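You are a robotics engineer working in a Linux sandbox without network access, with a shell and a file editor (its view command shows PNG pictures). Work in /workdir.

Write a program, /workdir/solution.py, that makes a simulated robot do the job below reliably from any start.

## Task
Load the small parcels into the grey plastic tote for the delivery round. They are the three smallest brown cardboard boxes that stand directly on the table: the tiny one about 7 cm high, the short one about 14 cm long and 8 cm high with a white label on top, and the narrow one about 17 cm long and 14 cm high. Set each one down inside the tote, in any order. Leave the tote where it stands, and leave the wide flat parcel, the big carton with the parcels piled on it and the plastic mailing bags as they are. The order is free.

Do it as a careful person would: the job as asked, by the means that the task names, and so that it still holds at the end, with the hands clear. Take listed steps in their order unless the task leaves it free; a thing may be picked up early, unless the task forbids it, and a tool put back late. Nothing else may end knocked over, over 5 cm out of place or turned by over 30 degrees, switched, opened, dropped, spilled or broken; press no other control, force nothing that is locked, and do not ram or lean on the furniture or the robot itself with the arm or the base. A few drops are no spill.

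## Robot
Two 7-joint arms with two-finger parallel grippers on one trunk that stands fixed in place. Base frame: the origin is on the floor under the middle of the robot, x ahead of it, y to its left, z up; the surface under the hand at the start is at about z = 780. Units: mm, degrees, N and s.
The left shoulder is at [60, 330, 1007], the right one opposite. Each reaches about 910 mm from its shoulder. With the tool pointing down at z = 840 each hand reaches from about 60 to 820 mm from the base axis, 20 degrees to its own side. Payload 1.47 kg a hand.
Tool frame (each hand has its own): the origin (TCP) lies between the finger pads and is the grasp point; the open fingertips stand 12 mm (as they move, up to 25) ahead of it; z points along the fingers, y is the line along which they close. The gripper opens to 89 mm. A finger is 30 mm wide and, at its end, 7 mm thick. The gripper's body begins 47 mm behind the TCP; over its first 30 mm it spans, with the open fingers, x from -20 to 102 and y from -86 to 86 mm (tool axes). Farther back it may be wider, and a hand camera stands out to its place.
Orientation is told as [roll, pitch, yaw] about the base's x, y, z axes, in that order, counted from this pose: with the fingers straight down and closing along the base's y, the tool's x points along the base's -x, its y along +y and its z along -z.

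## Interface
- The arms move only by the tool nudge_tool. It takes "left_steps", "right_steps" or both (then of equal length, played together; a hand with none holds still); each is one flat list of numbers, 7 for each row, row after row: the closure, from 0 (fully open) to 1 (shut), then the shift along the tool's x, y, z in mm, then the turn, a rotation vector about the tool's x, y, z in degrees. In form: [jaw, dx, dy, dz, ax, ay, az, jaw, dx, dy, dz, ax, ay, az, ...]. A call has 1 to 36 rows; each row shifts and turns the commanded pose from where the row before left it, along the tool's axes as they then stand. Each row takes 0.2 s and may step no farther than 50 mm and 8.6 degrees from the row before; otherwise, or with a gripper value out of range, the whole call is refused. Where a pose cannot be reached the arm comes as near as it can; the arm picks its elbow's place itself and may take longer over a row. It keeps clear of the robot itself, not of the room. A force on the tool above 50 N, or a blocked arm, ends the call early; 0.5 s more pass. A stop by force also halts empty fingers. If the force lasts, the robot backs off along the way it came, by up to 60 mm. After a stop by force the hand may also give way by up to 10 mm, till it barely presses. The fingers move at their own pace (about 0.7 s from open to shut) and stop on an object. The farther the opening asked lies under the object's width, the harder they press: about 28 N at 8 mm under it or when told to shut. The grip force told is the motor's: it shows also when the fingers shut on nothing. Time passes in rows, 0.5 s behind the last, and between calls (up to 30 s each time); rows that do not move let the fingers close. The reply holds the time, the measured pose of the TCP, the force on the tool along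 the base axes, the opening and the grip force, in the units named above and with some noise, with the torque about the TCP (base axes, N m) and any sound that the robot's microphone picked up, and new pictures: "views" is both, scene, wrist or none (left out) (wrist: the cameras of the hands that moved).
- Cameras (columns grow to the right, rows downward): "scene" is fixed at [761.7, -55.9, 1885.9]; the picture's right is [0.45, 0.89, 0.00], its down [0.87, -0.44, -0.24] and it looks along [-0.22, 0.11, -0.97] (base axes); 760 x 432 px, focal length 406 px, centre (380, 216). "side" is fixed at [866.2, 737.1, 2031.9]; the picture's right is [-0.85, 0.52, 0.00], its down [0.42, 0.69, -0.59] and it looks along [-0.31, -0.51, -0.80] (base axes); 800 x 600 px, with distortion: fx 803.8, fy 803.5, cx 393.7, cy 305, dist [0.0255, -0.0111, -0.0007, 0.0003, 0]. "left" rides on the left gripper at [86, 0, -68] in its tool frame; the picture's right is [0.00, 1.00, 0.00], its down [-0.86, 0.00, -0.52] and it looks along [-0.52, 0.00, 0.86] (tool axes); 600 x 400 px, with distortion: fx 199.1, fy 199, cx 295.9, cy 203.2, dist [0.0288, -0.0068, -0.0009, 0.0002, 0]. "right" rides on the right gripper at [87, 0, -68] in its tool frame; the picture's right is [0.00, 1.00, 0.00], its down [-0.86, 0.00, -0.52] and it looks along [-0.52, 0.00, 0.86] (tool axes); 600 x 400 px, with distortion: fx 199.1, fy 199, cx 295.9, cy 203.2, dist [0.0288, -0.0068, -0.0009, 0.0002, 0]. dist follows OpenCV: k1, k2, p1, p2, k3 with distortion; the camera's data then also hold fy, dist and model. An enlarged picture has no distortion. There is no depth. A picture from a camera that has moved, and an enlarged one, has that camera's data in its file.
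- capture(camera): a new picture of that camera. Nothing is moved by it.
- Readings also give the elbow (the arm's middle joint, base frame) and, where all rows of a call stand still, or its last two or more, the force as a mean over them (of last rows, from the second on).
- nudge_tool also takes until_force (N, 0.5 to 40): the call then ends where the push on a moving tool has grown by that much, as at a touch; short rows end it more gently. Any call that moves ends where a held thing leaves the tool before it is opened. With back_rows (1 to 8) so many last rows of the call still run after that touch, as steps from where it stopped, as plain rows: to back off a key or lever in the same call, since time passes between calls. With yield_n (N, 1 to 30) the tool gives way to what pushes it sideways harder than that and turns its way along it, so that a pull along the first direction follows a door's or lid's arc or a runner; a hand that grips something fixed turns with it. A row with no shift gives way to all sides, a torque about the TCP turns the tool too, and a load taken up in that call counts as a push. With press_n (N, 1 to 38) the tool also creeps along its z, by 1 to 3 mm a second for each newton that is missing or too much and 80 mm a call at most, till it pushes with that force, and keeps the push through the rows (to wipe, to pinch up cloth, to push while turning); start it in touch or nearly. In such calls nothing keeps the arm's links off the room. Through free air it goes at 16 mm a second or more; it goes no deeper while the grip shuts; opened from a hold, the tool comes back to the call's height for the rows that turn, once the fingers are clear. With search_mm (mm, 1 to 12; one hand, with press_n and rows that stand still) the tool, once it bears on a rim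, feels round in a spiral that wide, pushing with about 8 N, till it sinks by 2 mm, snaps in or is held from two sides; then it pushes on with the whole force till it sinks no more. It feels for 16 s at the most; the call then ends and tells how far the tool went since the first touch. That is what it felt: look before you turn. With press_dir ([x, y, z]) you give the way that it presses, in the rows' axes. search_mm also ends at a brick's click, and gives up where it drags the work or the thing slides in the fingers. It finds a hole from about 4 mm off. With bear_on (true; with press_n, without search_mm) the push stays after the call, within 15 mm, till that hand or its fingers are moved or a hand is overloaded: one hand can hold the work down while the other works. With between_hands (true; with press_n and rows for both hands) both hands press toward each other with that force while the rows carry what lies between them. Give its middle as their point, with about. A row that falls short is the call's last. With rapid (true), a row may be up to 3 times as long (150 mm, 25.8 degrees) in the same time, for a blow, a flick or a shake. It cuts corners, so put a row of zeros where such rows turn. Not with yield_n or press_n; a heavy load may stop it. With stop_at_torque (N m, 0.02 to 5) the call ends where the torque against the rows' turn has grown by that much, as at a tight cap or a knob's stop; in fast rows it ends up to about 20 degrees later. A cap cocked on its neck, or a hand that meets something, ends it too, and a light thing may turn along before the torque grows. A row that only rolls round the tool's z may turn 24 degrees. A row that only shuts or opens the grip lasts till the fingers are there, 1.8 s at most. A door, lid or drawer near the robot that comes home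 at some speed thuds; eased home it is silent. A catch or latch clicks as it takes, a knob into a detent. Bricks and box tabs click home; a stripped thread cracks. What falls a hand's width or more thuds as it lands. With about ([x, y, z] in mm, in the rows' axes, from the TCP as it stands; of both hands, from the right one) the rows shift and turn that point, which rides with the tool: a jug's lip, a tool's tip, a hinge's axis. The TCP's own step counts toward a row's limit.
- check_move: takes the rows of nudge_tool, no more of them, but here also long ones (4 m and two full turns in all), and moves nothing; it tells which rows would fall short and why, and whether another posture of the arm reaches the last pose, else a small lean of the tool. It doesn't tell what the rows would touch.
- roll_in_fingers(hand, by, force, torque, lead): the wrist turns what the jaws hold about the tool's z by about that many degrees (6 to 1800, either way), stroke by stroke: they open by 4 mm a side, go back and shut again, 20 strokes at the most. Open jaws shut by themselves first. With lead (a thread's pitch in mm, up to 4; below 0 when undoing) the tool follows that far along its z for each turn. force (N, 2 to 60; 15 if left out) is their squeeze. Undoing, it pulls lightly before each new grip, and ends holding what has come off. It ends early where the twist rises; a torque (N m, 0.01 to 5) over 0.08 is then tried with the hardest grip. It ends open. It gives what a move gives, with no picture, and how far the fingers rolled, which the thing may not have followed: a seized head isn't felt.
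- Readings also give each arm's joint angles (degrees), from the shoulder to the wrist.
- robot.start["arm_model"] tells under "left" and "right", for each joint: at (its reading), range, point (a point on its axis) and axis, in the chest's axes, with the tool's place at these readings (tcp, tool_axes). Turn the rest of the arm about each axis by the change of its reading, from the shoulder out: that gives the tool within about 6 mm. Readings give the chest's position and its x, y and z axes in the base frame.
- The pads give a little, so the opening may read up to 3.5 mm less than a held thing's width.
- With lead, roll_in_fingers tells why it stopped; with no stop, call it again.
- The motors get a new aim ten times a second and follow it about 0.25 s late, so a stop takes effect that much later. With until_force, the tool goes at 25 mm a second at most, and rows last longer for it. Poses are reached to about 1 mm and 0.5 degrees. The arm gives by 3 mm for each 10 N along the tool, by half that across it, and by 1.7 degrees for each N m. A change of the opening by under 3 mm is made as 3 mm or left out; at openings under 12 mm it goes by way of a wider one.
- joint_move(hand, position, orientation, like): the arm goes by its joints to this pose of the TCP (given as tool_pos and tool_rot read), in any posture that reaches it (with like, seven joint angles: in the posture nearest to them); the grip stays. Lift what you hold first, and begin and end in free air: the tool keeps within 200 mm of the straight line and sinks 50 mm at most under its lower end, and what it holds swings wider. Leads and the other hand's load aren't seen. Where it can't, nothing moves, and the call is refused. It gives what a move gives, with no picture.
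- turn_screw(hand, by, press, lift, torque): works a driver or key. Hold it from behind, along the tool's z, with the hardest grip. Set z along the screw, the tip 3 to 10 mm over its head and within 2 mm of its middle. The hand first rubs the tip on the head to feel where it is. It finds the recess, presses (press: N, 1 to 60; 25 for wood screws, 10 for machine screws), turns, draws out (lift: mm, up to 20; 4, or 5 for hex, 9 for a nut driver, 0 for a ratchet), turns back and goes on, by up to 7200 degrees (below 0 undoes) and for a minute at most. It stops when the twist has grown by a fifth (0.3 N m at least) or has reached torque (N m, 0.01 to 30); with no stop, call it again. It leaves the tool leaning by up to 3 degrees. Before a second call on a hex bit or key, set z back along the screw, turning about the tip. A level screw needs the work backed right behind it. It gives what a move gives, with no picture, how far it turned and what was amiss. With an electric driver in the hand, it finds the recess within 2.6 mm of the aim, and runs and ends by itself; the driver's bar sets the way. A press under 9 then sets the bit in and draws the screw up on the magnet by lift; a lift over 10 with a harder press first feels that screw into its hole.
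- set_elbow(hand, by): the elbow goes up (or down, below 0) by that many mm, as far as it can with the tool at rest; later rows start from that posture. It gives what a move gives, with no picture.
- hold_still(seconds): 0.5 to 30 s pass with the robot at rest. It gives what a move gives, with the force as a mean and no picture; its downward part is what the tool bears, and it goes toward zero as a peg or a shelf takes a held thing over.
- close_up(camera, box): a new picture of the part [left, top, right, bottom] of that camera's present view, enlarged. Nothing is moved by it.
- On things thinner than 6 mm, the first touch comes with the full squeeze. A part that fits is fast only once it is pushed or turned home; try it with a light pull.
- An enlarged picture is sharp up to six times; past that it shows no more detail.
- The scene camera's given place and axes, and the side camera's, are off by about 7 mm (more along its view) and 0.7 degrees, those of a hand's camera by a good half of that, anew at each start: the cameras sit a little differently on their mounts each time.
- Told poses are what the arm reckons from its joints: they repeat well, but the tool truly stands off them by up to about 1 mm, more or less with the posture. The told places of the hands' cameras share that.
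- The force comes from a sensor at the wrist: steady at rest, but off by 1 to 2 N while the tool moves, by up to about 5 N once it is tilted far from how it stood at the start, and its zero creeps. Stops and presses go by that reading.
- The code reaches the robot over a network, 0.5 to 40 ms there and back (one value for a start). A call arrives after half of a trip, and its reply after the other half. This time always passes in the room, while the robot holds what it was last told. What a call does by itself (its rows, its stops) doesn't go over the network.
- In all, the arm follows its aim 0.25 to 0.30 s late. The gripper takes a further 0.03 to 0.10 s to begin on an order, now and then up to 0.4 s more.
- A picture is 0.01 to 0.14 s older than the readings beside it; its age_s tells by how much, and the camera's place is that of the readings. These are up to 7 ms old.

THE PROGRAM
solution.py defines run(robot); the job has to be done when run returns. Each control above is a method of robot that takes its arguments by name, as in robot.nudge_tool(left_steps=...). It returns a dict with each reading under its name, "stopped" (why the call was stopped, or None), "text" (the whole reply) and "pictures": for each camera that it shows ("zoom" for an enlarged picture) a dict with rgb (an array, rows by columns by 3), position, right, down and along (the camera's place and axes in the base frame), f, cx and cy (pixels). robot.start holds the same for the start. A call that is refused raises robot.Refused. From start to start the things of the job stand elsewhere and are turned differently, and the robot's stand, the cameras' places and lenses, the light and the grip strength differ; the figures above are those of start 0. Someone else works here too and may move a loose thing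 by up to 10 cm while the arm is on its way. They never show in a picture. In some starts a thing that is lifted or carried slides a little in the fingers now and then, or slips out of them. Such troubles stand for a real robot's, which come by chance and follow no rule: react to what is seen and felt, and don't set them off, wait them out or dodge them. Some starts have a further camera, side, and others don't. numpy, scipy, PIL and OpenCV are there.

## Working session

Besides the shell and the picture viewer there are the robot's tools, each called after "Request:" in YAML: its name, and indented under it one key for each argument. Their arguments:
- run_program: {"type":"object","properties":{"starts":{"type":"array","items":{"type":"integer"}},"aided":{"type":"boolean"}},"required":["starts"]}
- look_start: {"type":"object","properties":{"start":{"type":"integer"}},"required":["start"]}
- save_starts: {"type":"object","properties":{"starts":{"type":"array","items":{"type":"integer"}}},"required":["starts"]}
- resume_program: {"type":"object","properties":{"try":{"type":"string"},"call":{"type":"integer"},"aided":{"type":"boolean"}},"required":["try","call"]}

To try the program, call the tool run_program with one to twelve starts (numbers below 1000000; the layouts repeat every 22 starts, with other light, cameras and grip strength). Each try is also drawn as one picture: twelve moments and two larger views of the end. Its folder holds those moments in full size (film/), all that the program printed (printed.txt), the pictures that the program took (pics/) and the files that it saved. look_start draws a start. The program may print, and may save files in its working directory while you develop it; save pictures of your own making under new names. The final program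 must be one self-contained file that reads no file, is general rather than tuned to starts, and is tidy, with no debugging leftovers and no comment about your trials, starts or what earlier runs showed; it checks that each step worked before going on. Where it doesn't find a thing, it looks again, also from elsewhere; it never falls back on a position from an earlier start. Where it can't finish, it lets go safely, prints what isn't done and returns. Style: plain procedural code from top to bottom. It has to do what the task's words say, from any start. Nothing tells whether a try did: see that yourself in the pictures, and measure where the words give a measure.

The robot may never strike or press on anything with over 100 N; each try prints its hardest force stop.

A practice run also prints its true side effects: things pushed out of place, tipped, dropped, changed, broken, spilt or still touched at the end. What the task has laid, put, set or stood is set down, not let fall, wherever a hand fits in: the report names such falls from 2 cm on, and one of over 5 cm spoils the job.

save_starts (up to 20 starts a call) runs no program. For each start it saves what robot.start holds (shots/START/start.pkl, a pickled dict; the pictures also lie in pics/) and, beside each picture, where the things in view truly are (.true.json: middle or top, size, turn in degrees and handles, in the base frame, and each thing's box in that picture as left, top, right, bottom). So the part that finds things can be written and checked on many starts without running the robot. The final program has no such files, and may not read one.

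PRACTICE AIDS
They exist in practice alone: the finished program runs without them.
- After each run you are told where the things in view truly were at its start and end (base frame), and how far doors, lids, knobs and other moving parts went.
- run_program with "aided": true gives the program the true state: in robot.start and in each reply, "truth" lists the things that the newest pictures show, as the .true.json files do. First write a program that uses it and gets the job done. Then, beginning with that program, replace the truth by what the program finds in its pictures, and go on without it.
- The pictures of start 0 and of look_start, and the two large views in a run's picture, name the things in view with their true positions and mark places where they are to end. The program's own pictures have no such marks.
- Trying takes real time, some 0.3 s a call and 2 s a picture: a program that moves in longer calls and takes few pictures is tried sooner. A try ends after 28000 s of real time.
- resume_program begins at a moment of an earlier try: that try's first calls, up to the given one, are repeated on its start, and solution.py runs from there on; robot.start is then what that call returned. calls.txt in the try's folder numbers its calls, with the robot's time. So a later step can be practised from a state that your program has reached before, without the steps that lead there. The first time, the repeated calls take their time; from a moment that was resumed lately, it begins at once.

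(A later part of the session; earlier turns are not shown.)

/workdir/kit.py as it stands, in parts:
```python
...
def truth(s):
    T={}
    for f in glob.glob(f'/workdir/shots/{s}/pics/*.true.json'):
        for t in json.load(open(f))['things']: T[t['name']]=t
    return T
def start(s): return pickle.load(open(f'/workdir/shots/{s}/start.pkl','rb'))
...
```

View /workdir/my/a.png

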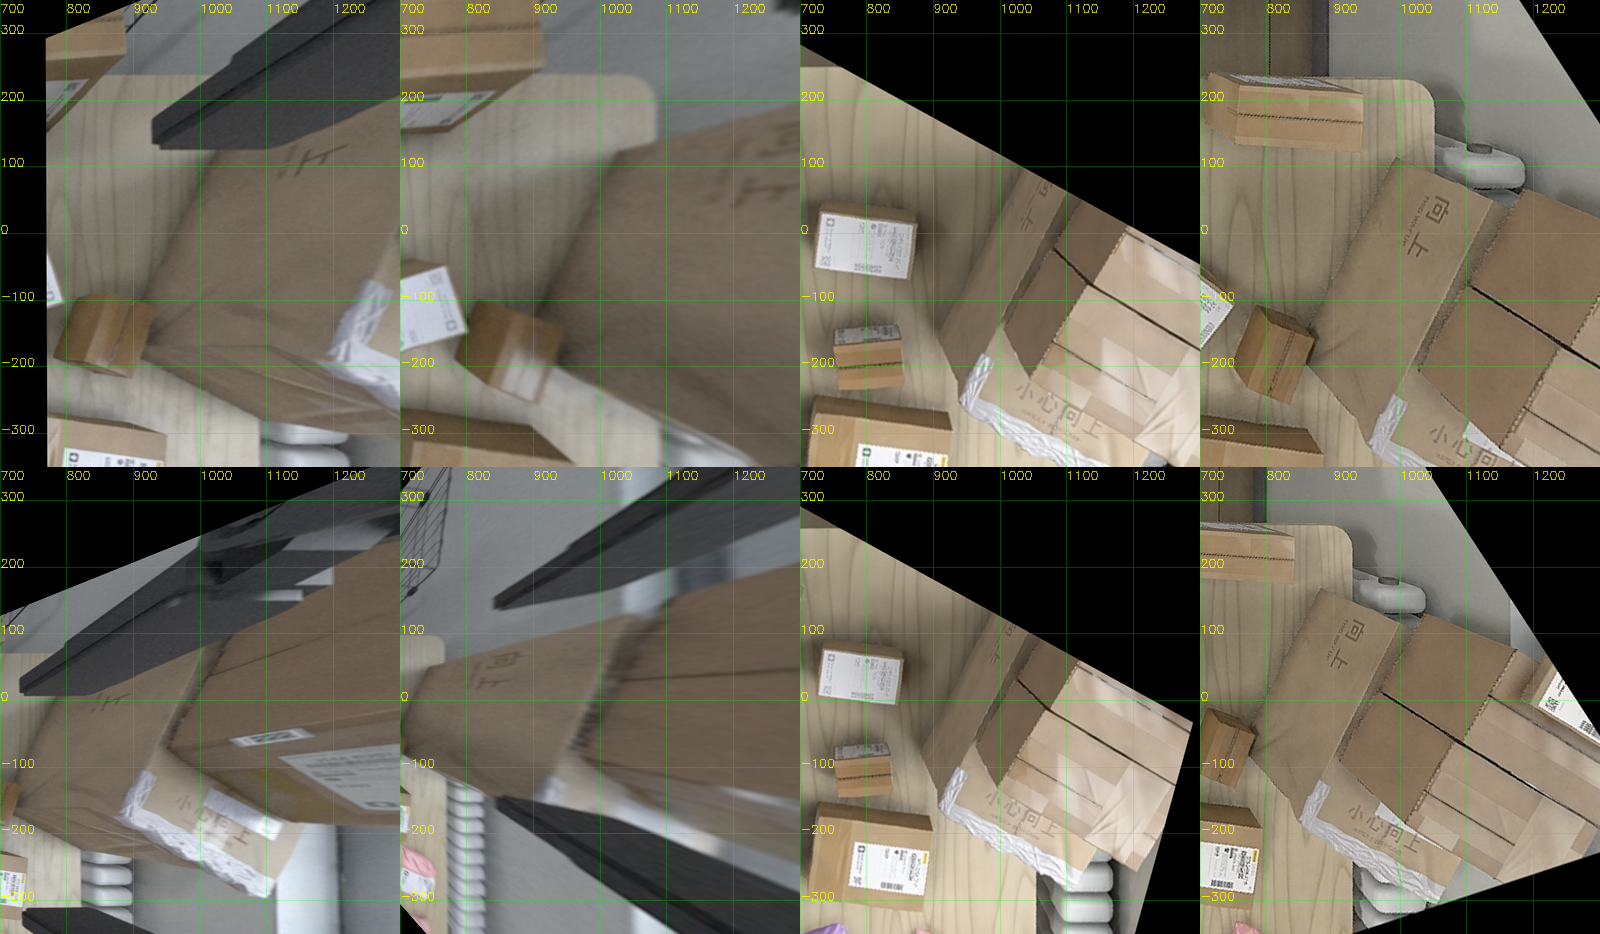

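```bash
mkdir -p /workdir/src; cd /workdir
cat > src/a_head.py <<'E'
import itertools

import cv2
import numpy as np
from scipy import ndimage
from scipy.spatial.transform import Rotation

TABLE_Z = 780.0
TOTE_FLOOR = 4.0
TOTE_SIZE = (400.0, 300.0, 180.0)
TOTE_INSIDE = (365.0, 265.0)
PARCELS = {"tiny": (100.0, 68.0, 66.0), "short": (142.0, 83.0, 85.0), "narrow": (168.0, 80.0, 139.0)}
FLAT_SIZE = (206.0, 146.0, 62.0)

FULL_OPENING = 88.7
SHOULDER = {"left": np.array([60.0, 330.0, 1007.0]), "right": np.array([60.0, -330.0, 1007.0])}
WRIST_BACK, WRIST_OFFSET, WRIST_REACH = 247.0, 76.0, 634.0
TRAVEL_Z = 1120.0
PARK = {"left": (330.0, 500.0, 1200.0, 30.0, 0.0), "right": (330.0, -600.0, 1200.0, -45.0, 0.0)}
E
cat > src/b_geom.py <<'E'


# ---------------------------------------------------------------- geometry
# A box is [x, y, bottom z, yaw, length, width, height]; its length lies along the yaw.
# A pose is [x, y, z, heading, tilt]: the heading is where the hand's camera side faces, and the
# tilt swings the fingertips toward that heading about the line along which the jaws close.

def wrap(angle, period=360.0):
    return (angle + period / 2) % period - period / 2


def turn_xy(xy, yaw):
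    c, s = np.cos(np.radians(yaw)), np.sin(np.radians(yaw))
    return np.stack([c * xy[..., 0] - s * xy[..., 1], s * xy[..., 0] + c * xy[..., 1]], -1)


def box_points(box, unit):
    """Base-frame points from coordinates that run -1..1 along and across the box and 0..1 up it."""
    box = np.asarray(box, float)[..., None, :]
    xy = box[..., :2] + turn_xy(unit[:, :2] * box[..., 4:6] / 2, box[..., 3])
    return np.concatenate([xy, box[..., 2:3] + unit[:, 2:] * box[..., 6:]], -1)


def outline_distance(points, box, size):
    """Signed horizontal distance from points to a rectangle of this size set at the box."""
    d = np.abs(turn_xy(points[..., :2] - box[..., None, :2], -box[..., None, 3])) - np.asarray(size) / 2
    return np.linalg.norm(np.maximum(d, 0), axis=-1) + np.minimum(d.max(-1), 0)


def column_gap(balls, sideways, top):
    """Least gap between balls (x, y, z, radius) and an upright solid with a level top."""
    up = balls[..., 2] - top
    gap = np.hypot(np.maximum(sideways, 0), np.maximum(up, 0)) + np.minimum(np.maximum(sideways, up), 0)
    return (gap - balls[..., 3]).min(-1)


def box_gap(balls, box):
    sideways = outline_distance(balls, box, box[..., None, 4:6])
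    return column_gap(balls, sideways, box[..., None, 2] + box[..., None, 6])


def tote_gap(balls, tote):
    sideways = np.maximum(outline_distance(balls, tote, tote[4:6]), -outline_distance(balls, tote, TOTE_INSIDE))
    return column_gap(balls, sideways, tote[2] + tote[6])


def in_tote(box, tote):
    return outline_distance(box[None, :3], tote, TOTE_INSIDE)[0] < 0


def tool_axes(pose):
    """Rotation matrices whose columns are the tool's x, y and z."""
    h, t = np.radians(pose[..., 3]), np.radians(pose[..., 4])
    x = np.stack([np.cos(h) * np.cos(t), np.sin(h) * np.cos(t), np.sin(t)], -1)
    z = np.stack([np.cos(h) * np.sin(t), np.sin(h) * np.sin(t), -np.cos(t)], -1)
    return np.stack([x, np.cross(z, x), z], -1)


def wrist_place(hand, position, axis):
    """Where the wrist joint lies for a tool along this axis, with its offset turned to the shoulder."""
    back = position - WRIST_BACK * axis
    inward = SHOULDER[hand] - back
    inward -= axis * np.sum(inward * axis, -1, keepdims=True)
    return back + WRIST_OFFSET * inward / np.linalg.norm(inward, axis=-1, keepdims=True)


def stretch(hand, position, axis):
    """How far the wrist would lie beyond comfortable reach (below 0: within it)."""
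    return np.linalg.norm(wrist_place(hand, position, axis) - SHOULDER[hand], axis=-1) - WRIST_REACH


def bearing(hand, pose):
    return np.degrees(np.arctan2(pose[..., 1] - SHOULDER[hand][1], pose[..., 0] - SHOULDER[hand][0]))


def twist(hand, pose):
    """The heading counted from the middle of the last joint's range."""
    return wrap(pose[..., 3] - bearing(hand, pose))


def hand_balls(hand, pose, opening):
    """Balls (x, y, z, radius) that cover the fingers, the palm, the camera, the wrist and the forearm."""
    finger = [(x, y, z, r) for x in (-11, 11) for y, z, r in ((4, 12, 4), (7, -2, 7), (7, -18, 7), (11, -34, 10))]
    finger += [(0, 21, -52, 13), (0, 30, -70, 13), (0, 15, -86, 11)]
    balls = [(x, side * (opening / 2 + y), z, r) for x, y, z, r in finger for side in (-1, 1)]
    balls += [(x, y, z, 17) for x in (-17, 17) for y in (-39, 0, 39) for z in (-66, -95, -125)]
    balls += [(-42, -10, -102, 18), (-42, 10, -102, 18), (86, 0, -68, 19), (66, 0, -92, 9), (48, 0, -112, 9)]
    balls += [(0, 0, z, 50) for z in (-165, -200, -240)]
    balls = np.array(balls, float)
    axes = tool_axes(pose)
    centres = pose[..., None, :3] + balls[:, :3] @ np.swapaxes(axes, -1, -2)
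    wrist = wrist_place(hand, pose[..., :3], axes[..., 2])[..., None, :]
    forearm = wrist + np.array([[0.0], [0.12], [0.25]]) * (SHOULDER[hand] + [0, 0, 200] - wrist)
    centres = np.concatenate([centres, forearm], -2)
    radii = np.broadcast_to(np.append(balls[:, 3], [50] * 3), centres.shape[:-1])
    return np.concatenate([centres, radii[..., None]], -1)


def parcel_balls(box):
    """Points round the foot of a parcel, as balls without radius."""
    ring = [(u, v, 0.1) for u in np.linspace(-1, 1, 7) for v in (-1, 0, 1)]
    points = box_points(box, np.array(ring))
    return np.concatenate([points, np.zeros_like(points[..., :1])], -1)
E
cat > src/d_plan.py <<'E'


# ---------------------------------------------------------------- planning

def opening_for(box):
    return min(FULL_OPENING, box[5] + 14)


def grasp_pose(box, grip):
    """The pose for a grip [flip, tilt, setback]; the setback is toward the end that the hand leans over."""
    flip, tilt, setback = grip
    heading = box[..., 3] + flip
    xy = box[..., :2] + turn_xy(np.array([-setback, 0.0]), heading)
    z = box[..., 2] + box[..., 6] - (25 - 0.25 * tilt)
    return np.concatenate([xy, np.stack([z, heading, np.full_like(z, tilt)], -1)], -1)


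def crowding(gap):
    """A cost that is small for a roomy gap and steep for a tight one."""
    return np.exp(np.minimum((12 - gap) / 4, 12))


def reach_cost(hand, pose, rise):
    """Cost of a pose that must be held from this far above all the way down."""
    axis = tool_axes(pose)[..., 2]
    over = np.maximum(stretch(hand, pose[..., :3], axis), stretch(hand, pose[..., :3] + [0, 0, rise], axis))
    return crowding(12 - 2 * over) * np.where(over > 8, 1e3, 0.3) + crowding(162 - np.abs(twist(hand, pose)))


def fixed_gap(world, balls, moving):
    """Least gap to the tote, the flat parcel, the carton and the parcels that are not about to be moved."""
    gap = tote_gap(balls, world["tote"])
    for name, box in world.items():
        if name != "tote" and name not in moving:
            gap = np.minimum(gap, box_gap(balls, box))
    return gap


def grips_for(world, name, moving):
    """The cheapest grip for each hand and each way round, as (cost, hand, grip)."""
    box = world[name]
    grips = []
    for hand, flip in itertools.product(SHOULDER, (0, 180)):
        choices = [(flip, tilt, share * box[4]) for tilt in range(0, 45, 5) for share in (-0.2, -0.1, 0, 0.1, 0.2)]
        poses = np.array([grasp_pose(box, grip) for grip in choices])
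        balls = hand_balls(hand, poses, opening_for(box))
        cost = crowding(fixed_gap(world, balls, moving)) + reach_cost(hand, poses, 55)
        cost += [tilt / 15 + (setback / 18) ** 2 for _, tilt, setback in choices]
        crowded = cost + sum(crowding(box_gap(balls, world[other])) for other in moving if other != name)
        grips += [(cost[i], hand, choices[i]) for i in {int(np.argmin(cost)), int(np.argmin(crowded))}]
    least = min(cost for cost, _, _ in grips)
    return [grip for grip in grips if grip[0] < 2 * least + 10]


def moves_for(world, name, moving, grips):
    """Candidate ways of putting one parcel into the tote, with the cost of each on its own."""
    box, tote = world[name], world["tote"]
    cells = np.array(list(itertools.product(range(-132, 133, 12), range(-84, 85, 12), (0, 90, 180, 270))), float)
    spots = np.tile(box, (len(cells), 1))
    spots[:, :2] = tote[:2] + turn_xy(cells[:, :2], tote[3])
    spots[:, 2] = TABLE_Z + TOTE_FLOOR
    spots[:, 3] = tote[3] + cells[:, 2]
    spots = spots[tote_gap(parcel_balls(spots), tote) > 6]
    moves = []
    for grip_cost, hand, grip in grips:
        poses = grasp_pose(spots, grip)
        balls = np.concatenate([hand_balls(hand, poses, opening_for(box)), parcel_balls(spots)], -2)
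        costs = grip_cost + crowding(fixed_gap(world, balls, moving)) + reach_cost(hand, poses, 150)
        pick = grasp_pose(box, grip)
        costs += np.abs(twist(hand, poses) - twist(hand, pick)) / 600
        pick_balls = hand_balls(hand, pick, opening_for(box))
        blocked = {other: crowding(box_gap(pick_balls, world[other])) for other in moving if other != name}
        moves += [{"name": name, "hand": hand, "grip": grip, "spot": spot, "balls": b, "cost": c, "blocked": blocked}
                  for spot, b, c in zip(spots, balls, costs)]
    least = min(move["cost"] for move in moves)
    return [move for move in moves if move["cost"] < 2 * least + 20]


def best_move(world, moving, first=None, grips=None):
    """The first move of the roomiest way to load all of these parcels, and that way's cost."""
    moves = {name: moves_for(world, name, moving, grips if grips and name == first else grips_for(world, name, moving))
             for name in moving}
    spots = {name: np.array([m["spot"] for m in moves[name]]) for name in moving}
    balls = {name: np.array([m["balls"] for m in moves[name]], np.float32) for name in moving}
    random = np.random.default_rng(0)
    best = (np.inf, None)
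    for order in itertools.permutations(moving):
        if first not in (None, order[0]):
            continue
        own = [np.array([m["cost"] + sum(m["blocked"][later] for later in order[k + 1:]) for m in moves[name]])
               for k, name in enumerate(order)]

        def total(chosen):
            cost = sum(own[k][chosen[k]] for k in range(len(order)))
            for i, k in itertools.combinations(range(len(order)), 2):
                cost = cost + crowding(box_gap(balls[order[k]][chosen[k]], spots[order[i]][chosen[i]]))
            return cost

        drawn = np.array([random.integers(len(costs), size=3000) for costs in own])
        for chosen in drawn.T[np.argsort(total(drawn))[:3]].tolist():
            for k in list(range(len(order))) * 2:
                chosen[k] = int(np.argmin(total(chosen[:k] + [np.arange(len(own[k]))] + chosen[k + 1:])))
            best = min(best, (float(total(chosen)), moves[order[0]][chosen[0]]), key=lambda pair: pair[0])
    return best[1], best[0]
E
cat > src/e_move.py <<'E'


# ---------------------------------------------------------------- motion

def tool_frame(reading, hand):
    angles = Rotation.from_euler("xyz", reading[hand + "_tool_rot"], degrees=True)
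    return np.array(reading[hand + "_tool_pos"], float), angles.as_matrix() @ np.diag([-1.0, 1.0, -1.0])


def present_pose(reading, hand):
    position, axes = tool_frame(reading, hand)
    heading = np.degrees(np.arctan2(axes[0, 1], -axes[1, 1]))
    return np.append(position, [heading, np.degrees(np.arcsin(axes[2, 0]))])


def reachable_axes(hand, pose):
    """The pose's axes, leaned away from the shoulder as little as it takes to be within reach."""
    axes = tool_axes(pose)
    hinge = np.append(turn_xy(np.array([0.0, -1.0]), bearing(hand, pose)), 0)
    leaned = Rotation.from_rotvec(np.arange(0, 40, 0.5)[:, None] * hinge, degrees=True).as_matrix() @ axes
    over = stretch(hand, pose[:3], leaned[:, :, 2])
    return leaned[np.argmin(np.maximum(over, 8))]


def path_rows(reading, hand, poses, jaw, step):
    """Rows that lead through the poses without turning the last joint through its end stop."""
    position, axes = tool_frame(reading, hand)
    here = present_pose(reading, hand)
    joint = reading[hand + "_joint angles"][6] * (1 if hand == "left" else -1)
    here[3] = bearing(hand, here) + joint + wrap(twist(hand, here) - joint)
    rows = []
    for pose in poses:
        there = np.array(pose, float)
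        there[3] = bearing(hand, there) + twist(hand, there)
        count = int(np.ceil(max(np.linalg.norm((there - here)[:3]) / step, np.linalg.norm((there - here)[3:]) / 8, 1)))
        for between in np.linspace(here, there, count + 1)[1:]:
            goal = reachable_axes(hand, between)
            turn = Rotation.from_matrix(axes.T @ goal).as_rotvec(degrees=True)
            parts = int(np.linalg.norm(turn) // 8.5) + 1
            for part in range(parts):
                rows.append([jaw, *(axes.T @ (between[:3] - position) / parts), *(turn / parts)])
                axes = axes @ Rotation.from_rotvec(turn / parts, degrees=True).as_matrix()
            position = between[:3]
        here = there
    return rows


def play(state, hand, rows, **options):
    """Run rows, in as many calls as it takes; False if a call was stopped."""
    for i in range(0, len(rows), 36):
        steps = {hand + "_steps": [float(value) for row in rows[i:i + 36] for value in row]}
        state["reading"] = state["robot"].nudge_tool(**steps, **options)
        trace(state, hand, rows[i:i + 36], options)
        if state["reading"]["stopped"]:
            return False
    return True


def move(state, hand, *poses, step=45.0, **options):
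    return play(state, hand, path_rows(state["reading"], hand, poses, state["jaw"][hand], step), **options)


def set_jaws(state, hand, opening):
    state["jaw"][hand] = float(np.clip(1 - opening / FULL_OPENING, 0, 1))
    play(state, hand, [[state["jaw"][hand], 0, 0, 0, 0, 0, 0]] * 3)


def at_height(pose, z):
    return np.array([pose[0], pose[1], z, pose[3], pose[4]], float)


def travel(state, hand, pose):
    """Go to a pose by way of the free air above everything on the table."""
    here = present_pose(state["reading"], hand)
    way = [at_height(here, TRAVEL_Z)] if here[2] < TRAVEL_Z - 5 else []
    way += [at_height(pose, TRAVEL_Z)] if pose[2] < TRAVEL_Z - 5 else []
    return move(state, hand, *way, pose)


def park(state, hand):
    if np.linalg.norm(present_pose(state["reading"], hand)[:3] - PARK[hand][:3]) > 20:
        travel(state, hand, PARK[hand])
E
cat > src/z_aided.py <<'E'


import pickle, time
LOG = []
def trace(state, hand, rows, options):
    r = state["reading"]
    for t in r.get("truth", []): state["truth"][t["name"]] = t
    print(f"  [{r['t']:.1f}] {hand} n={len(rows)} {options} pose={present_pose(r,hand).round(1).tolist()} rot={r[hand+'_tool_rot']} w={r[hand+'_width']} g={r[hand+'_gripper_force']} F={r[hand+'_ft_force']} T={r[hand+'_ft_torque']} q={np.round(r[hand+'_joint angles']).astype(int).tolist()} el={np.round(r[hand+'_elbow']).tolist()} stop={r['stopped']}")
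    extra = [l for l in r["text"].split("\n") if not l.startswith(("t:", "left_", "right_", "chest", "left joints", "right joints"))]
    if extra: print("     TEXT", extra)

def shot(state, cam, tag, box=None):
    z = state["robot"].close_up(camera=cam, box=box) if box else state["robot"].capture(camera=cam)
    for t in z.get("truth", []): state["truth"][t["name"]] = t
    pic = dict(z["pictures"]["zoom" if box else cam]); pic.pop("rgb")
    LOG.append({"tag": tag, "cam": cam, "zoom": box, "pic": pic, "n": state["robot"]._n, "truth": dict(state["truth"]), "reading": {k: v for k, v in state["reading"].items() if k not in ("pictures", "truth")}})
    pickle.dump(LOG, open("log.pkl", "wb"))

def true_world(state):
    w = {}
    for key, name in (("tiny parcel", "tiny"), ("short parcel", "short"), ("narrow parcel", "narrow"), ("tote box", "tote"), ("wide flat parcel", "flat")):
        if key not in state["truth"]: continue
        t = state["truth"][key]; a, b, h = t["size"]
        w[name] = np.array([t["centre"][0], t["centre"][1], t["centre"][2] - h / 2, t["yaw"] + (90 if b > a else 0), max(a, b), min(a, b), h])
        if t["tilt"]: print("TILTED", t)
    return w

def run(robot):
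    state = {"robot": robot, "reading": robot.start, "jaw": {"left": 0.0, "right": 0.0}, "truth": {t["name"]: t for t in robot.start["truth"]}}
    park(state, "left"); park(state, "right")
    shot(state, "scene", "parked")
    for i, pose in enumerate([(400, -250, 1200, 0, 25), (620, -220, 1180, 0, 25), (600, 60, 1180, 10, 25)]):
        travel(state, "right", pose); shot(state, "right", f"survey{i}")
    shot(state, "right", "fingers", [150, 200, 450, 400])
    for attempt in range(6):
        world = true_world(state)
        moving = [n for n in PARCELS if not in_tote(world[n], world["tote"])]
        if not moving: break
        t0 = time.process_time()
        mv, cost = best_move(world, moving)
        name, hand, grip = mv["name"], mv["hand"], mv["grip"]
        print("PLAN", name, hand, grip, mv["spot"].round().tolist(), round(mv["cost"], 1), round(cost, 1), "cpu", round(time.process_time() - t0, 1))
        park(state, "left" if hand == "right" else "right")
        box = world[name]; pose = grasp_pose(box, grip); top = box[2] + box[6]
        travel(state, hand, at_height(pose, top + 130))
        set_jaws(state, hand, opening_for(box))
        shot(state, hand, "high_" + name)
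        if np.abs(true_world(state)[name] - box)[:4].max() > 3: print("MOVED high", true_world(state)[name] - box); continue
        move(state, hand, at_height(pose, top + 32))
        shot(state, hand, "low_" + name)
        if np.abs(true_world(state)[name] - box)[:4].max() > 3: print("MOVED low", true_world(state)[name] - box); continue
        if not move(state, hand, pose, step=4, until_force=6):
            move(state, hand, at_height(pose, top + 60)); shot(state, hand, "blocked_" + name); continue
        set_jaws(state, hand, 0)
        shot(state, hand, "shut_" + name)
        place = grasp_pose(mv["spot"], grip)
        carry = pose[2] + 180 + 45
        ok = move(state, hand, at_height(pose, carry), step=30) and move(state, hand, at_height(place, carry), step=35)
        shot(state, hand, "held_" + name); shot(state, "scene", "over_" + name)
        if np.abs(true_world(state)["tote"] - world["tote"])[:4].max() > 3: print("TOTE MOVED", true_world(state)["tote"] - world["tote"])
        if ok and state["reading"][hand + "_width"] > box[5] - 10:
            move(state, hand, at_height(place, place[2] + 30), step=20, until_force=6) and move(state, hand, at_height(place, place[2] - 8), step=2.5, until_force=4)
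            print("LANDED", present_pose(state["reading"], hand)[2] - place[2])
        else: print("LOST")
        set_jaws(state, hand, opening_for(box))
        here = present_pose(state["reading"], hand)
        move(state, hand, at_height(here, here[2] + 50), step=15)
        move(state, hand, at_height(here, TRAVEL_Z))
        set_jaws(state, hand, FULL_OPENING)
        shot(state, hand, "after_" + name); shot(state, "scene", "after_" + name)
        print("PLACED off by", (true_world(state)[name] - mv["spot"]).round(1).tolist())
    park(state, "left")
    travel(state, "right", (400, -250, 1200, 0, 25)); shot(state, "right", "final")
    park(state, "right"); shot(state, "scene", "final")
E
cat > build_aided.sh <<'E'
cd /workdir; cat src/a_head.py src/b_geom.py src/d_plan.py src/e_move.py src/z_aided.py > solution.py
E
sh build_aided.sh; cat > t3.py <<'E'
from kit import *
import solution as S, time
for s in range(22):
    if s==17: continue
    w=S.true_world({'truth':truth(s)})
    moving=list(S.PARCELS); out=f'{s:2d} '
    t0=time.time()
    while moving:
        mv,c=S.best_move(w,moving)
        u=S.turn_xy(mv['spot'][:2]-w['tote'][:2],-w['tote'][3]).round().astype(int).tolist()
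        out+=f"| {mv['name']} {mv['hand'][0]} t{mv['grip'][1]} s{mv['grip'][2]:.0f} {u} tw{S.twist(mv['hand'],S.grasp_pose(w[mv['name']],mv['grip'])):.0f}>{S.twist(mv['hand'],S.grasp_pose(mv['spot'],mv['grip'])):.0f} c{mv['cost']:.1f}/{c:.1f} "
        w[mv['name']]=mv['spot']; moving.remove(mv['name'])
    print(out,round(time.time()-t0,1))
E
python3 t3.py
```

```text
 0 | tiny r t40 s10 [-84, -72] tw56>149 c5.6/7.4 | short r t0 s0 [72, -36] tw-5>-2 c0.1/1.6 | narrow l t0 s0 [-84, 36] tw17>-37 c1.5/1.5  1.7
 1 | short l t15 s0 [-84, 36] tw15>50 c2.3/8.2 | tiny r t0 s0 [108, -24] tw-9>86 c0.7/5.9 | narrow l t0 s0 [12, -12] tw-37>-121 c4.6/4.6  2.1
 2 | short r t0 s0 [-84, -12] tw-45>-82 c1.3/7.1 | tiny r t40 s0 [120, -36] tw59>7 c4.0/5.8 | narrow r t15 s0 [12, -24] tw-37>-82 c1.6/1.6  1.6
 3 | tiny r t40 s10 [120, 36] tw53>-93 c4.5/6.5 | short r t0 s0 [12, -36] tw-68>-21 c0.4/1.9 | narrow l t0 s0 [-84, 12] tw35>52 c0.9/0.9  2.6
 4 | short l t20 s0 [84, -36] tw24>40 c2.6/16.8 | tiny r t15 s0 [-84, -24] tw13>-21 c1.7/14.2 | narrow l t0 s0 [0, 36] tw91>51 c10.8/10.8  2.9
 5 | tiny r t40 s10 [-120, -24] tw53>53 c4.4/6.4 | short r t0 s0 [84, 12] tw-0>-7 c1.2/2.1 | narrow l t0 s0 [-12, -24] tw60>59 c0.6/0.6  2.2
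 6 | short r t15 s0 [-84, 36] tw67>-24 c2.5/5.4 | tiny r t0 s-10 [120, 36] tw-18>95 c1.5/2.8 | narrow r t5 s0 [12, 12] tw46>-11 c1.1/1.1  2.3
 7 | tiny r t40 s10 [120, -36] tw56>-84 c4.1/7.0 | short l t5 s0 [-84, -12] tw-55>-123 c1.9/2.8 | narrow r t0 s0 [12, -24] tw-82>-12 c0.7/0.7  2.4
 8 | tiny r t0 s0 [48, 60] tw1>-35 c2.3/11.5 | short r t35 s0 [-96, -24] tw76>-95 c3.2/7.8 | narrow l t0 s0 [84, -36] tw-67>-39 c4.5/4.5  2.2
 9 | tiny r t40 s10 [120, 36] tw56>-85 c4.1/6.3 | short r t0 s0 [-84, 12] tw-4>-25 c1.3/2.2 | narrow r t0 s0 [12, 12] tw22>-11 c0.7/0.7  1.9
10 | tiny r t0 s0 [-108, -24] tw18>91 c0.7/9.9 | short r t15 s0 [84, 36] tw-40>-35 c2.9/9.1 | narrow l t0 s0 [-12, 36] tw-15>64 c4.6/4.6  2.2
11 | short r t15 s0 [-84, 36] tw-5>-4 c2.2/8.1 | tiny r t0 s0 [108, -24] tw2>-122 c0.7/5.8 | narrow l t0 s0 [12, 36] tw73>61 c4.5/4.5  2.5
12 | short r t30 s0 [-72, -12] tw-28>9 c2.2/23.7 | tiny r t15 s0 [84, 36] tw-2>77 c2.1/21.4 | narrow r t15 s0 [60, -48] tw-68>-98 c17.7/17.7  1.5
13 | short r t0 s0 [-84, -12] tw30>-9 c1.3/7.5 | tiny r t40 s10 [120, -24] tw56>57 c3.9/6.1 | narrow l t20 s0 [12, -24] tw5>55 c2.0/2.0  1.7
14 | short r t0 s0 [84, -48] tw67>10 c1.3/7.6 | tiny r t40 s0 [-120, -36] tw59>64 c3.8/6.3 | narrow r t25 s0 [-12, -24] tw-41>-8 c2.3/2.3  1.8
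15 | tiny r t0 s0 [-84, -60] tw-53>-29 c0.9/7.4 | short r t5 s0 [72, -36] tw-8>-1 c0.4/5.0 | narrow l t0 s0 [-84, 36] tw21>-38 c4.6/4.6  2.6
16 | short r t0 s0 [-72, 0] tw-4>-20 c0.1/6.2 | tiny r t40 s0 [84, 72] tw59>130 c4.5/6.1 | narrow l t0 s0 [72, -36] tw-39>-41 c1.4/1.4  1.7
18 | short r t0 s0 [-84, -48] tw-37>-25 c1.3/7.3 | tiny r t0 s0 [108, 24] tw22>104 c0.7/5.8 | narrow r t0 s0 [12, -36] tw-21>-4 c4.5/4.5  3.4
19 | short r t0 s0 [-84, 48] tw84>24 c1.5/6.2 | tiny r t40 s0 [120, 36] tw59>74 c3.8/4.7 | narrow r t0 s0 [12, 24] tw64>5 c0.7/0.7  2.3
20 | short r t0 s0 [-84, 12] tw-26>-31 c1.2/6.8 | tiny r t40 s10 [120, 36] tw53>-93 c4.5/5.5 | narrow l t0 s0 [12, -12] tw-36>-121 c0.7/0.7  2.0
21 | short l t5 s0 [-72, 0] tw-54>-117 c0.9/5.3 | tiny r t0 s-10 [84, -72] tw99>13 c2.2/4.0 | narrow r t0 s0 [72, 36] tw29>97 c1.6/1.6  4.0
```

Request:
run_program:
  starts: [0,1,2,3]
  aided: true

```text
start 0: the program ran to its end; ended at 140 s after 76 calls; force stops 1, the hardest at 50 N; side effects: parcel clips broken; picture: runs/005_start0/film.png
truly, at the start (base frame, mm): narrow parcel middle [683.0, 187.0, 849.0], turned 94.0 degrees; tote top [400.0, -250.0, 784.0], turned -90.0 degrees; short parcel middle [658.0, -91.0, 822.0], turned -73.0 degrees; tiny parcel middle [822.0, -148.0, 813.0], turned -111.0 degrees; tote box middle [400.0, -250.0, 870.0], turned -90.0 degrees; right elastic cord middle [426.0, 731.0, 744.0]; wide flat parcel middle [776.0, -335.0, 811.0], turned -98.0 degrees
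truly, at the end (base frame, mm): narrow parcel middle [437.0, -167.0, 853.0], turned 0.0 degrees; tote top [400.0, -250.0, 784.0], turned -90.0 degrees; short parcel middle [364.0, -322.0, 826.0], turned -90.0 degrees; tiny parcel middle [328.0, -166.0, 817.0], turned 0.0 degrees
 N']
  [124.9] left n=16 {'until_force': 4} pose=[436.6, -165.6, 897.7, -89.7, 0.1] rot=[-0.2, 0.1, 90.3] w=79.9 g=28.2 F=[0.3, -0.5, -3.3] T=[-0.1, 0.06, 0.03] q=[33, 36, 27, 82, -17, 66, -27] el=[223.0, 196.0, 1217.0] stop=stopped in row 16 (left hand): the force on the tool changed by as much as was asked; the commanded pose now lies on the row's line, as far along as the tool got
     TEXT ['stops so far: 1, the hardest at 50 N', "stopped in row 16 (left hand): the force on the tool changed by as much as was asked; the commanded pose now lies on the row's line, as far along as the tool got"]
LANDED -0.2999999999999545
  [126.3] left n=3 {} pose=[436.6, -165.7, 897.6, -89.7, 0.1] rot=[-0.2, 0.1, 90.3] w=88.7 g=0.1 F=[-0.2, -0.3, -0.1] T=[0.04, -0.03, -0.01] q=[33, 36, 27, 82, -17, 66, -27] el=[223.0, 196.0, 1217.0] stop=None
     TEXT ['stops so far: 1, the hardest at 50 N']
  [127.6] left n=4 {} pose=[436.1, -165.2, 947.8, -89.7, 0.1] rot=[-0.2, 0.1, 90.3] w=88.7 g=0.0 F=[0.0, -0.4, -0.4] T=[0.07, 0.01, -0.01] q=[33, 34, 28, 77, -16, 72, -28] el=[215.0, 200.0, 1225.0] stop=None
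     TEXT ['stops so far: 1, the hardest at 50 N']
  [129.1] left n=4 {} pose=[437.1, -166.5, 1120.1, -89.6, 2.5] rot=[-1.6, 2.5, 90.3] w=88.7 g=0.0 F=[0.0, 0.2, 0.6] T=[0.0, 0.01, 0.0] q=[42, 39, 27, 39, -17, 102, -31] el=[209.0, 164.0, 1204.0] stop=None
     TEXT ['stops so far: 1, the hardest at 50 N']
  [130.2] left n=3 {} pose=[437.3, -166.5, 1119.4, -89.6, 2.4] rot=[-1.5, 2.4, 90.3] w=88.7 g=0.0 F=[-0.2, -0.4, -0.2] T=[0.05, -0.04, -0.01] q=[42, 39, 27, 39, -17, 102, -31] el=[209.0, 164.0, 1204.0] stop=None
     TEXT ['stops so far: 1, the hardest at 50 N']
PLACED off by [1.0, -1.0, -0.5, 0.0, 0.0, 0.0, 0.0]
  [134.0] left n=16 {} pose=[331.3, 500.1, 1200.8, 29.9, 0.0] rot=[0.0, 0.0, -150.1] w=88.7 g=0.2 F=[0.7, -0.5, 0.0] T=[0.07, 0.07, 0.0] q=[-12, -25, -13, 101, -6, 103, 4] el=[-19.0, 325.0, 1294.0] stop=None
     TEXT ['stops so far: 1, the hardest at 50 N']
  [137.0] right n=8 {} pose=[399.1, -250.4, 1199.9, 0.2, 25.1] rot=[0.0, 25.1, -179.8] w=88.7 g=0.1 F=[-0.1, -0.2, 0.7] T=[0.02, 0.04, 0.01] q=[-5, -42, 13, 122, 6, 75, 6] el=[-96.0, -306.0, 1260.0] stop=None
     TEXT ['stops so far: 1, the hardest at 50 N']
  [140.0] right n=8 {} pose=[329.6, -598.9, 1200.8, -45.3, 0.2] rot=[-0.1, 0.2, 134.7] w=88.7 g=0.1 F=[0.4, -0.2, 0.1] T=[0.04, 0.05, 0.0] q=[-24, -14, -16, 92, -4, 101, 4] el=[33.0, -334.0, 1303.0] stop=None
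     TEXT ['stops so far: 1, the hardest at 50 N']

start 1: the program ran to its end; ended at 149 s after 78 calls; force stops 0; side effects: none; picture: runs/005_start1/film.png
truly, at the start (base frame, mm): narrow parcel middle [581.0, 231.0, 849.0], turned -138.0 degrees; tote top [400.0, -200.0, 784.0], turned -90.0 degrees; short parcel middle [730.0, 10.0, 822.0], turned -101.0 degrees; tiny parcel middle [653.0, -120.0, 813.0], turned -169.0 degrees; tote box middle [400.0, -200.0, 870.0], turned -90.0 degrees
truly, at the end (base frame, mm): narrow parcel middle [390.0, -212.0, 853.0], turned 90.0 degrees; tote top [400.0, -200.0, 784.0], turned -90.0 degrees; short parcel middle [437.0, -116.0, 826.0], turned -90.0 degrees; tiny parcel middle [376.0, -308.0, 817.0], turned -90.0 degrees
-119] el=[177.0, 151.0, 1214.0] stop=None
TILTED {'name': 'narrow parcel', 'centre': [390.0, -215.0, 1068.0], 'size': [80.0, 168.0, 139.0], 'yaw': 90.0, 'tilt': 5, 'foot_top_z': [991.0, 1144.0]}
  [128.3] left n=10 {'until_force': 6} pose=[387.3, -211.5, 926.7, 179.8, 0.2] rot=[0.0, 0.2, -0.2] w=80.0 g=27.3 F=[-0.2, 0.0, -4.7] T=[-0.05, 0.02, 0.0] q=[53, 35, 8, 76, -5, 70, -119] el=[180.0, 158.0, 1218.0] stop=None
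  [130.9] left n=15 {'until_force': 4} pose=[388.9, -211.8, 909.5, 179.8, 0.1] rot=[-0.1, 0.1, -0.2] w=80.0 g=27.2 F=[-0.6, 0.9, -2.1] T=[-0.12, -0.08, 0.0] q=[53, 35, 8, 77, -5, 68, -119] el=[182.0, 157.0, 1216.0] stop=stopped in row 11 (left hand): the force on the tool changed by as much as was asked; the commanded pose now lies on the row's line, as far along as the tool got
     TEXT ["stopped in row 11 (left hand): the force on the tool changed by as much as was asked; the commanded pose now lies on the row's line, as far along as the tool got"]
LANDED 11.5
  [132.7] left n=3 {} pose=[389.0, -211.8, 909.4, 179.8, 0.0] rot=[-0.1, 0.0, -0.2] w=88.8 g=0.1 F=[0.2, 0.6, 0.2] T=[-0.1, 0.02, -0.01] q=[53, 35, 8, 77, -5, 68, -119] el=[182.0, 156.0, 1216.0] stop=None
  [134.0] left n=4 {} pose=[388.5, -211.2, 959.5, -179.9, 0.0] rot=[0.1, 0.0, 0.1] w=88.8 g=0.0 F=[0.0, 0.6, 0.4] T=[-0.1, -0.01, -0.01] q=[53, 34, 9, 72, -5, 75, -118] el=[179.0, 160.0, 1221.0] stop=None
  [135.4] left n=4 {} pose=[388.8, -213.2, 1119.1, 179.4, -2.9] rot=[-4.4, -2.9, -0.4] w=88.8 g=0.1 F=[0.6, -0.1, -0.5] T=[-0.02, 0.07, -0.02] q=[54, 37, 10, 41, -7, 97, -119] el=[179.0, 147.0, 1210.0] stop=None
  [136.5] left n=3 {} pose=[388.8, -212.6, 1119.9, 179.5, -3.0] rot=[-4.4, -3.0, -0.3] w=88.8 g=0.1 F=[0.4, 0.3, 0.3] T=[-0.05, 0.05, -0.01] q=[54, 37, 10, 41, -7, 97, -119] el=[179.0, 147.0, 1209.0] stop=None
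PLACED off by [2.0, 0.0, -0.5, 0.0, 0.0, 0.0, 0.0]
  [143.5] left n=28 {} pose=[328.5, 499.2, 1196.2, 30.1, -0.3] rot=[0.2, -0.3, -149.9] w=88.8 g=0.0 F=[0.5, 0.0, 0.0] T=[-0.01, 0.07, -0.01] q=[4, -28, -23, 102, -11, 104, 11] el=[-34.0, 358.0, 1288.0] stop=None
  [146.4] right n=8 {} pose=[400.2, -250.9, 1200.8, 0.0, 24.8] rot=[0.0, 24.8, -180.0] w=88.8 g=0.0 F=[-0.2, 0.1, -0.1] T=[0.0, -0.04, 0.01] q=[0, -41, 10, 121, 3, 75, 9] el=[-92.0, -322.0, 1263.0] stop=None
  [149.3] right n=8 {} pose=[329.9, -597.9, 1199.1, -44.9, 0.1] rot=[-0.2, 0.1, 135.1] w=88.8 g=0.2 F=[0.0, 0.2, 0.0] T=[-0.03, 0.0, 0.01] q=[-19, -15, -20, 92, -5, 101, 5] el=[29.0, -339.0, 1303.0] stop=None

start 2: the program ran to its end; ended at 102 s after 74 calls; force stops 10, the hardest at 86 N; side effects: none; picture: runs/005_start2/film.png
truly, at the start (base frame, mm): narrow parcel middle [614.0, 140.0, 849.0], turned 93.0 degrees; tote top [411.0, -343.0, 784.0], turned 2.0 degrees; short parcel middle [467.0, -72.0, 822.0], turned 77.0 degrees; tiny parcel middle [822.0, -198.0, 813.0], turned -111.0 degrees; tote box middle [411.0, -343.0, 870.0], turned 2.0 degrees; mailing bag middle [647.0, -625.0, 795.0], turned -70.0 degrees; wide flat parcel middle [776.0, -385.0, 811.0], turned -98.0 degrees
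truly, at the end (base frame, mm): narrow parcel middle [614.0, 140.0, 849.0], turned 93.0 degrees; tote top [411.0, -343.0, 784.0], turned 2.0 degrees; short parcel middle [327.0, -358.0, 826.0], turned 2.0 degrees; tiny parcel middle [822.0, -198.0, 813.0], turned -111.0 degrees; tote box middle [411.0, -343.0, 870.0], turned 2.0 degrees
op); the commanded pose is now the measured one
     TEXT ['stops so far: 9, the hardest at 86 N', 'stopped in row 8 (right hand): the force on the tool passed its limit at 50 N (the readings are from after the stop); the commanded pose is now the measured one']
  [90.3] right n=3 {} pose=[819.6, -196.9, 1003.1, 69.0, 42.1] rot=[3.3, 42.1, -108.8] w=82.1 g=0.2 F=[-1.7, -0.2, 1.9] T=[-0.07, -0.02, -0.05] q=[-15, 60, 41, 41, 3, 65, -68] el=[333.0, -366.0, 1120.0] stop=None
     TEXT ['stops so far: 9, the hardest at 86 N']
  [91.6] right n=3 {} pose=[822.3, -199.0, 913.8, 69.0, 40.3] rot=[-0.3, 40.3, -111.2] w=81.5 g=0.1 F=[-0.1, -0.2, 0.3] T=[0.0, 0.0, 0.01] q=[-15, 65, 39, 45, 3, 60, -71] el=[342.0, -370.0, 1093.0] stop=stopped in row 3 (right hand): the force on the tool passed its limit at 50 N (the readings are from after the stop); the commanded pose is now the measured one
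     TEXT ['stops so far: 10, the hardest at 86 N', 'stopped in row 3 (right hand): the force on the tool passed its limit at 50 N (the readings are from after the stop); the commanded pose is now the measured one']
  [93.8] right n=21 {'until_force': 6} pose=[822.3, -199.7, 889.1, 69.0, 40.6] rot=[-0.3, 40.6, -111.2] w=81.5 g=0.1 F=[0.1, 0.1, -0.1] T=[-0.02, 0.02, 0.01] q=[-16, 66, 39, 48, 3, 57, -72] el=[343.0, -375.0, 1088.0] stop=stopped in row 8 (right hand): the force on the tool changed by as much as was asked; the commanded pose now lies on the row's line, as far along as the tool got
     TEXT ['stops so far: 10, the hardest at 86 N', "stopped in row 8 (right hand): the force on the tool changed by as much as was asked; the commanded pose now lies on the row's line, as far along as the tool got"]
  [94.7] right n=1 {} pose=[822.0, -197.9, 907.0, 68.8, 40.0] rot=[0.2, 40.0, -111.1] w=82.1 g=0.8 F=[-0.5, -1.6, 0.2] T=[-0.01, 0.01, -0.08] q=[-15, 65, 39, 47, 3, 58, -71] el=[341.0, -372.0, 1095.0] stop=None
     TEXT ['stops so far: 10, the hardest at 86 N']
  [98.5] right n=16 {} pose=[399.2, -250.3, 1198.5, 0.0, 25.5] rot=[-0.3, 25.5, 179.9] w=81.5 g=0.1 F=[-0.7, -0.6, 0.5] T=[0.08, -0.05, 0.04] q=[-37, -51, 27, 121, 28, 81, -13] el=[-83.0, -192.0, 1228.0] stop=None
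     TEXT ['stops so far: 10, the hardest at 86 N']
  [101.6] right n=8 {} pose=[332.0, -598.9, 1204.5, -44.7, -0.0] rot=[0.4, 0.0, 135.3] w=82.1 g=0.0 F=[-0.1, -0.3, -0.1] T=[0.03, -0.02, 0.0] q=[-59, -13, 12, 91, 2, 102, -2] el=[61.0, -312.0, 1304.0] stop=None
     TEXT ['stops so far: 10, the hardest at 86 N']

start 3: the program ran to its end; ended at 148 s after 84 calls; force stops 2, the hardest at 82 N; side effects: none; picture: runs/005_start3/film.png
truly, at the start (base frame, mm): narrow parcel middle [584.0, 130.0, 849.0], turned -76.0 degrees; tote top [400.0, -200.0, 784.0], turned -90.0 degrees; short parcel middle [647.0, -25.0, 822.0], turned 49.0 degrees; tiny parcel middle [822.0, -98.0, 813.0], turned -111.0 degrees; tote box middle [400.0, -200.0, 870.0], turned -90.0 degrees; right elastic cord middle [426.0, 781.0, 744.0]; mailing bag middle [647.0, -525.0, 795.0], turned -70.0 degrees
truly, at the end (base frame, mm): narrow parcel middle [389.0, -213.0, 853.0], turned -90.0 degrees; tote top [400.0, -200.0, 784.0], turned -90.0 degrees; short parcel middle [354.0, -114.0, 826.0], turned 90.0 degrees; tiny parcel middle [436.0, -317.0, 817.0], turned 91.0 degrees
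N']
  [133.9] left n=16 {'until_force': 4} pose=[388.2, -213.0, 895.9, 0.3, -0.1] rot=[0.0, -0.1, -179.7] w=80.2 g=27.7 F=[-1.0, 0.6, -2.8] T=[-0.06, -0.19, 0.0] q=[37, 40, 31, 78, -21, 68, 71] el=[221.0, 174.0, 1203.0] stop=stopped in row 16 (left hand): the force on the tool changed by as much as was asked; the commanded pose now lies on the row's line, as far along as the tool got
     TEXT ['stops so far: 2, the hardest at 82 N', "stopped in row 16 (left hand): the force on the tool changed by as much as was asked; the commanded pose now lies on the row's line, as far along as the tool got"]
LANDED -2.1000000000000227
  [135.3] left n=3 {} pose=[387.9, -212.2, 896.0, -0.2, -0.1] rot=[0.0, -0.1, 179.8] w=88.9 g=0.1 F=[-0.6, 0.4, 0.6] T=[-0.07, -0.08, -0.01] q=[37, 40, 32, 78, -21, 68, 70] el=[221.0, 175.0, 1204.0] stop=None
     TEXT ['stops so far: 2, the hardest at 82 N']
  [136.8] left n=4 {} pose=[387.1, -212.5, 946.4, -0.2, 0.0] rot=[0.0, 0.0, 179.8] w=88.9 g=0.0 F=[-0.3, 0.6, 0.4] T=[-0.09, -0.05, 0.0] q=[38, 38, 32, 73, -20, 75, 69] el=[212.0, 177.0, 1211.0] stop=None
     TEXT ['stops so far: 2, the hardest at 82 N']
  [138.3] left n=4 {} pose=[390.0, -212.0, 1120.5, -0.0, 2.5] rot=[4.6, 2.5, -179.8] w=88.9 g=0.1 F=[-0.4, 0.1, 1.1] T=[0.0, -0.05, 0.0] q=[46, 40, 30, 39, -20, 99, 65] el=[194.0, 151.0, 1204.0] stop=None
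     TEXT ['stops so far: 2, the hardest at 82 N']
  [139.5] left n=3 {} pose=[389.5, -212.8, 1120.0, -0.1, 2.5] rot=[4.5, 2.5, -179.9] w=88.9 g=0.1 F=[-0.3, -0.3, 0.4] T=[0.04, -0.05, 0.0] q=[47, 40, 30, 39, -20, 100, 65] el=[194.0, 150.0, 1202.0] stop=None
     TEXT ['stops so far: 2, the hardest at 82 N']
PLACED off by [1.0, -1.0, -0.5, 0.0, 0.0, 0.0, 0.0]
  [143.4] left n=16 {} pose=[329.5, 500.9, 1197.6, 29.9, -0.2] rot=[0.4, -0.2, -150.1] w=88.9 g=0.1 F=[-0.5, -0.1, 0.3] T=[-0.01, -0.09, 0.0] q=[-1, -27, -20, 102, -9, 104, 8] el=[-30.0, 346.0, 1290.0] stop=None
     TEXT ['stops so far: 2, the hardest at 82 N']
  [145.6] right n=8 {} pose=[399.5, -248.5, 1199.9, -0.1, 25.1] rot=[0.1, 25.1, 179.9] w=88.9 g=0.3 F=[-0.3, -0.1, -0.4] T=[0.02, -0.07, 0.0] q=[9, -40, 5, 122, -3, 74, 14] el=[-88.0, -350.0, 1264.0] stop=None
     TEXT ['stops so far: 2, the hardest at 82 N']
  [147.8] right n=8 {} pose=[331.1, -601.5, 1200.1, -44.9, -0.4] rot=[-0.1, -0.4, 135.1] w=88.9 g=0.0 F=[0.2, -0.2, -0.3] T=[0.03, 0.02, 0.01] q=[-9, -15, -29, 91, -7, 102, 7] el=[27.0, -351.0, 1302.0] stop=None
     TEXT ['stops so far: 2, the hardest at 82 N']
```

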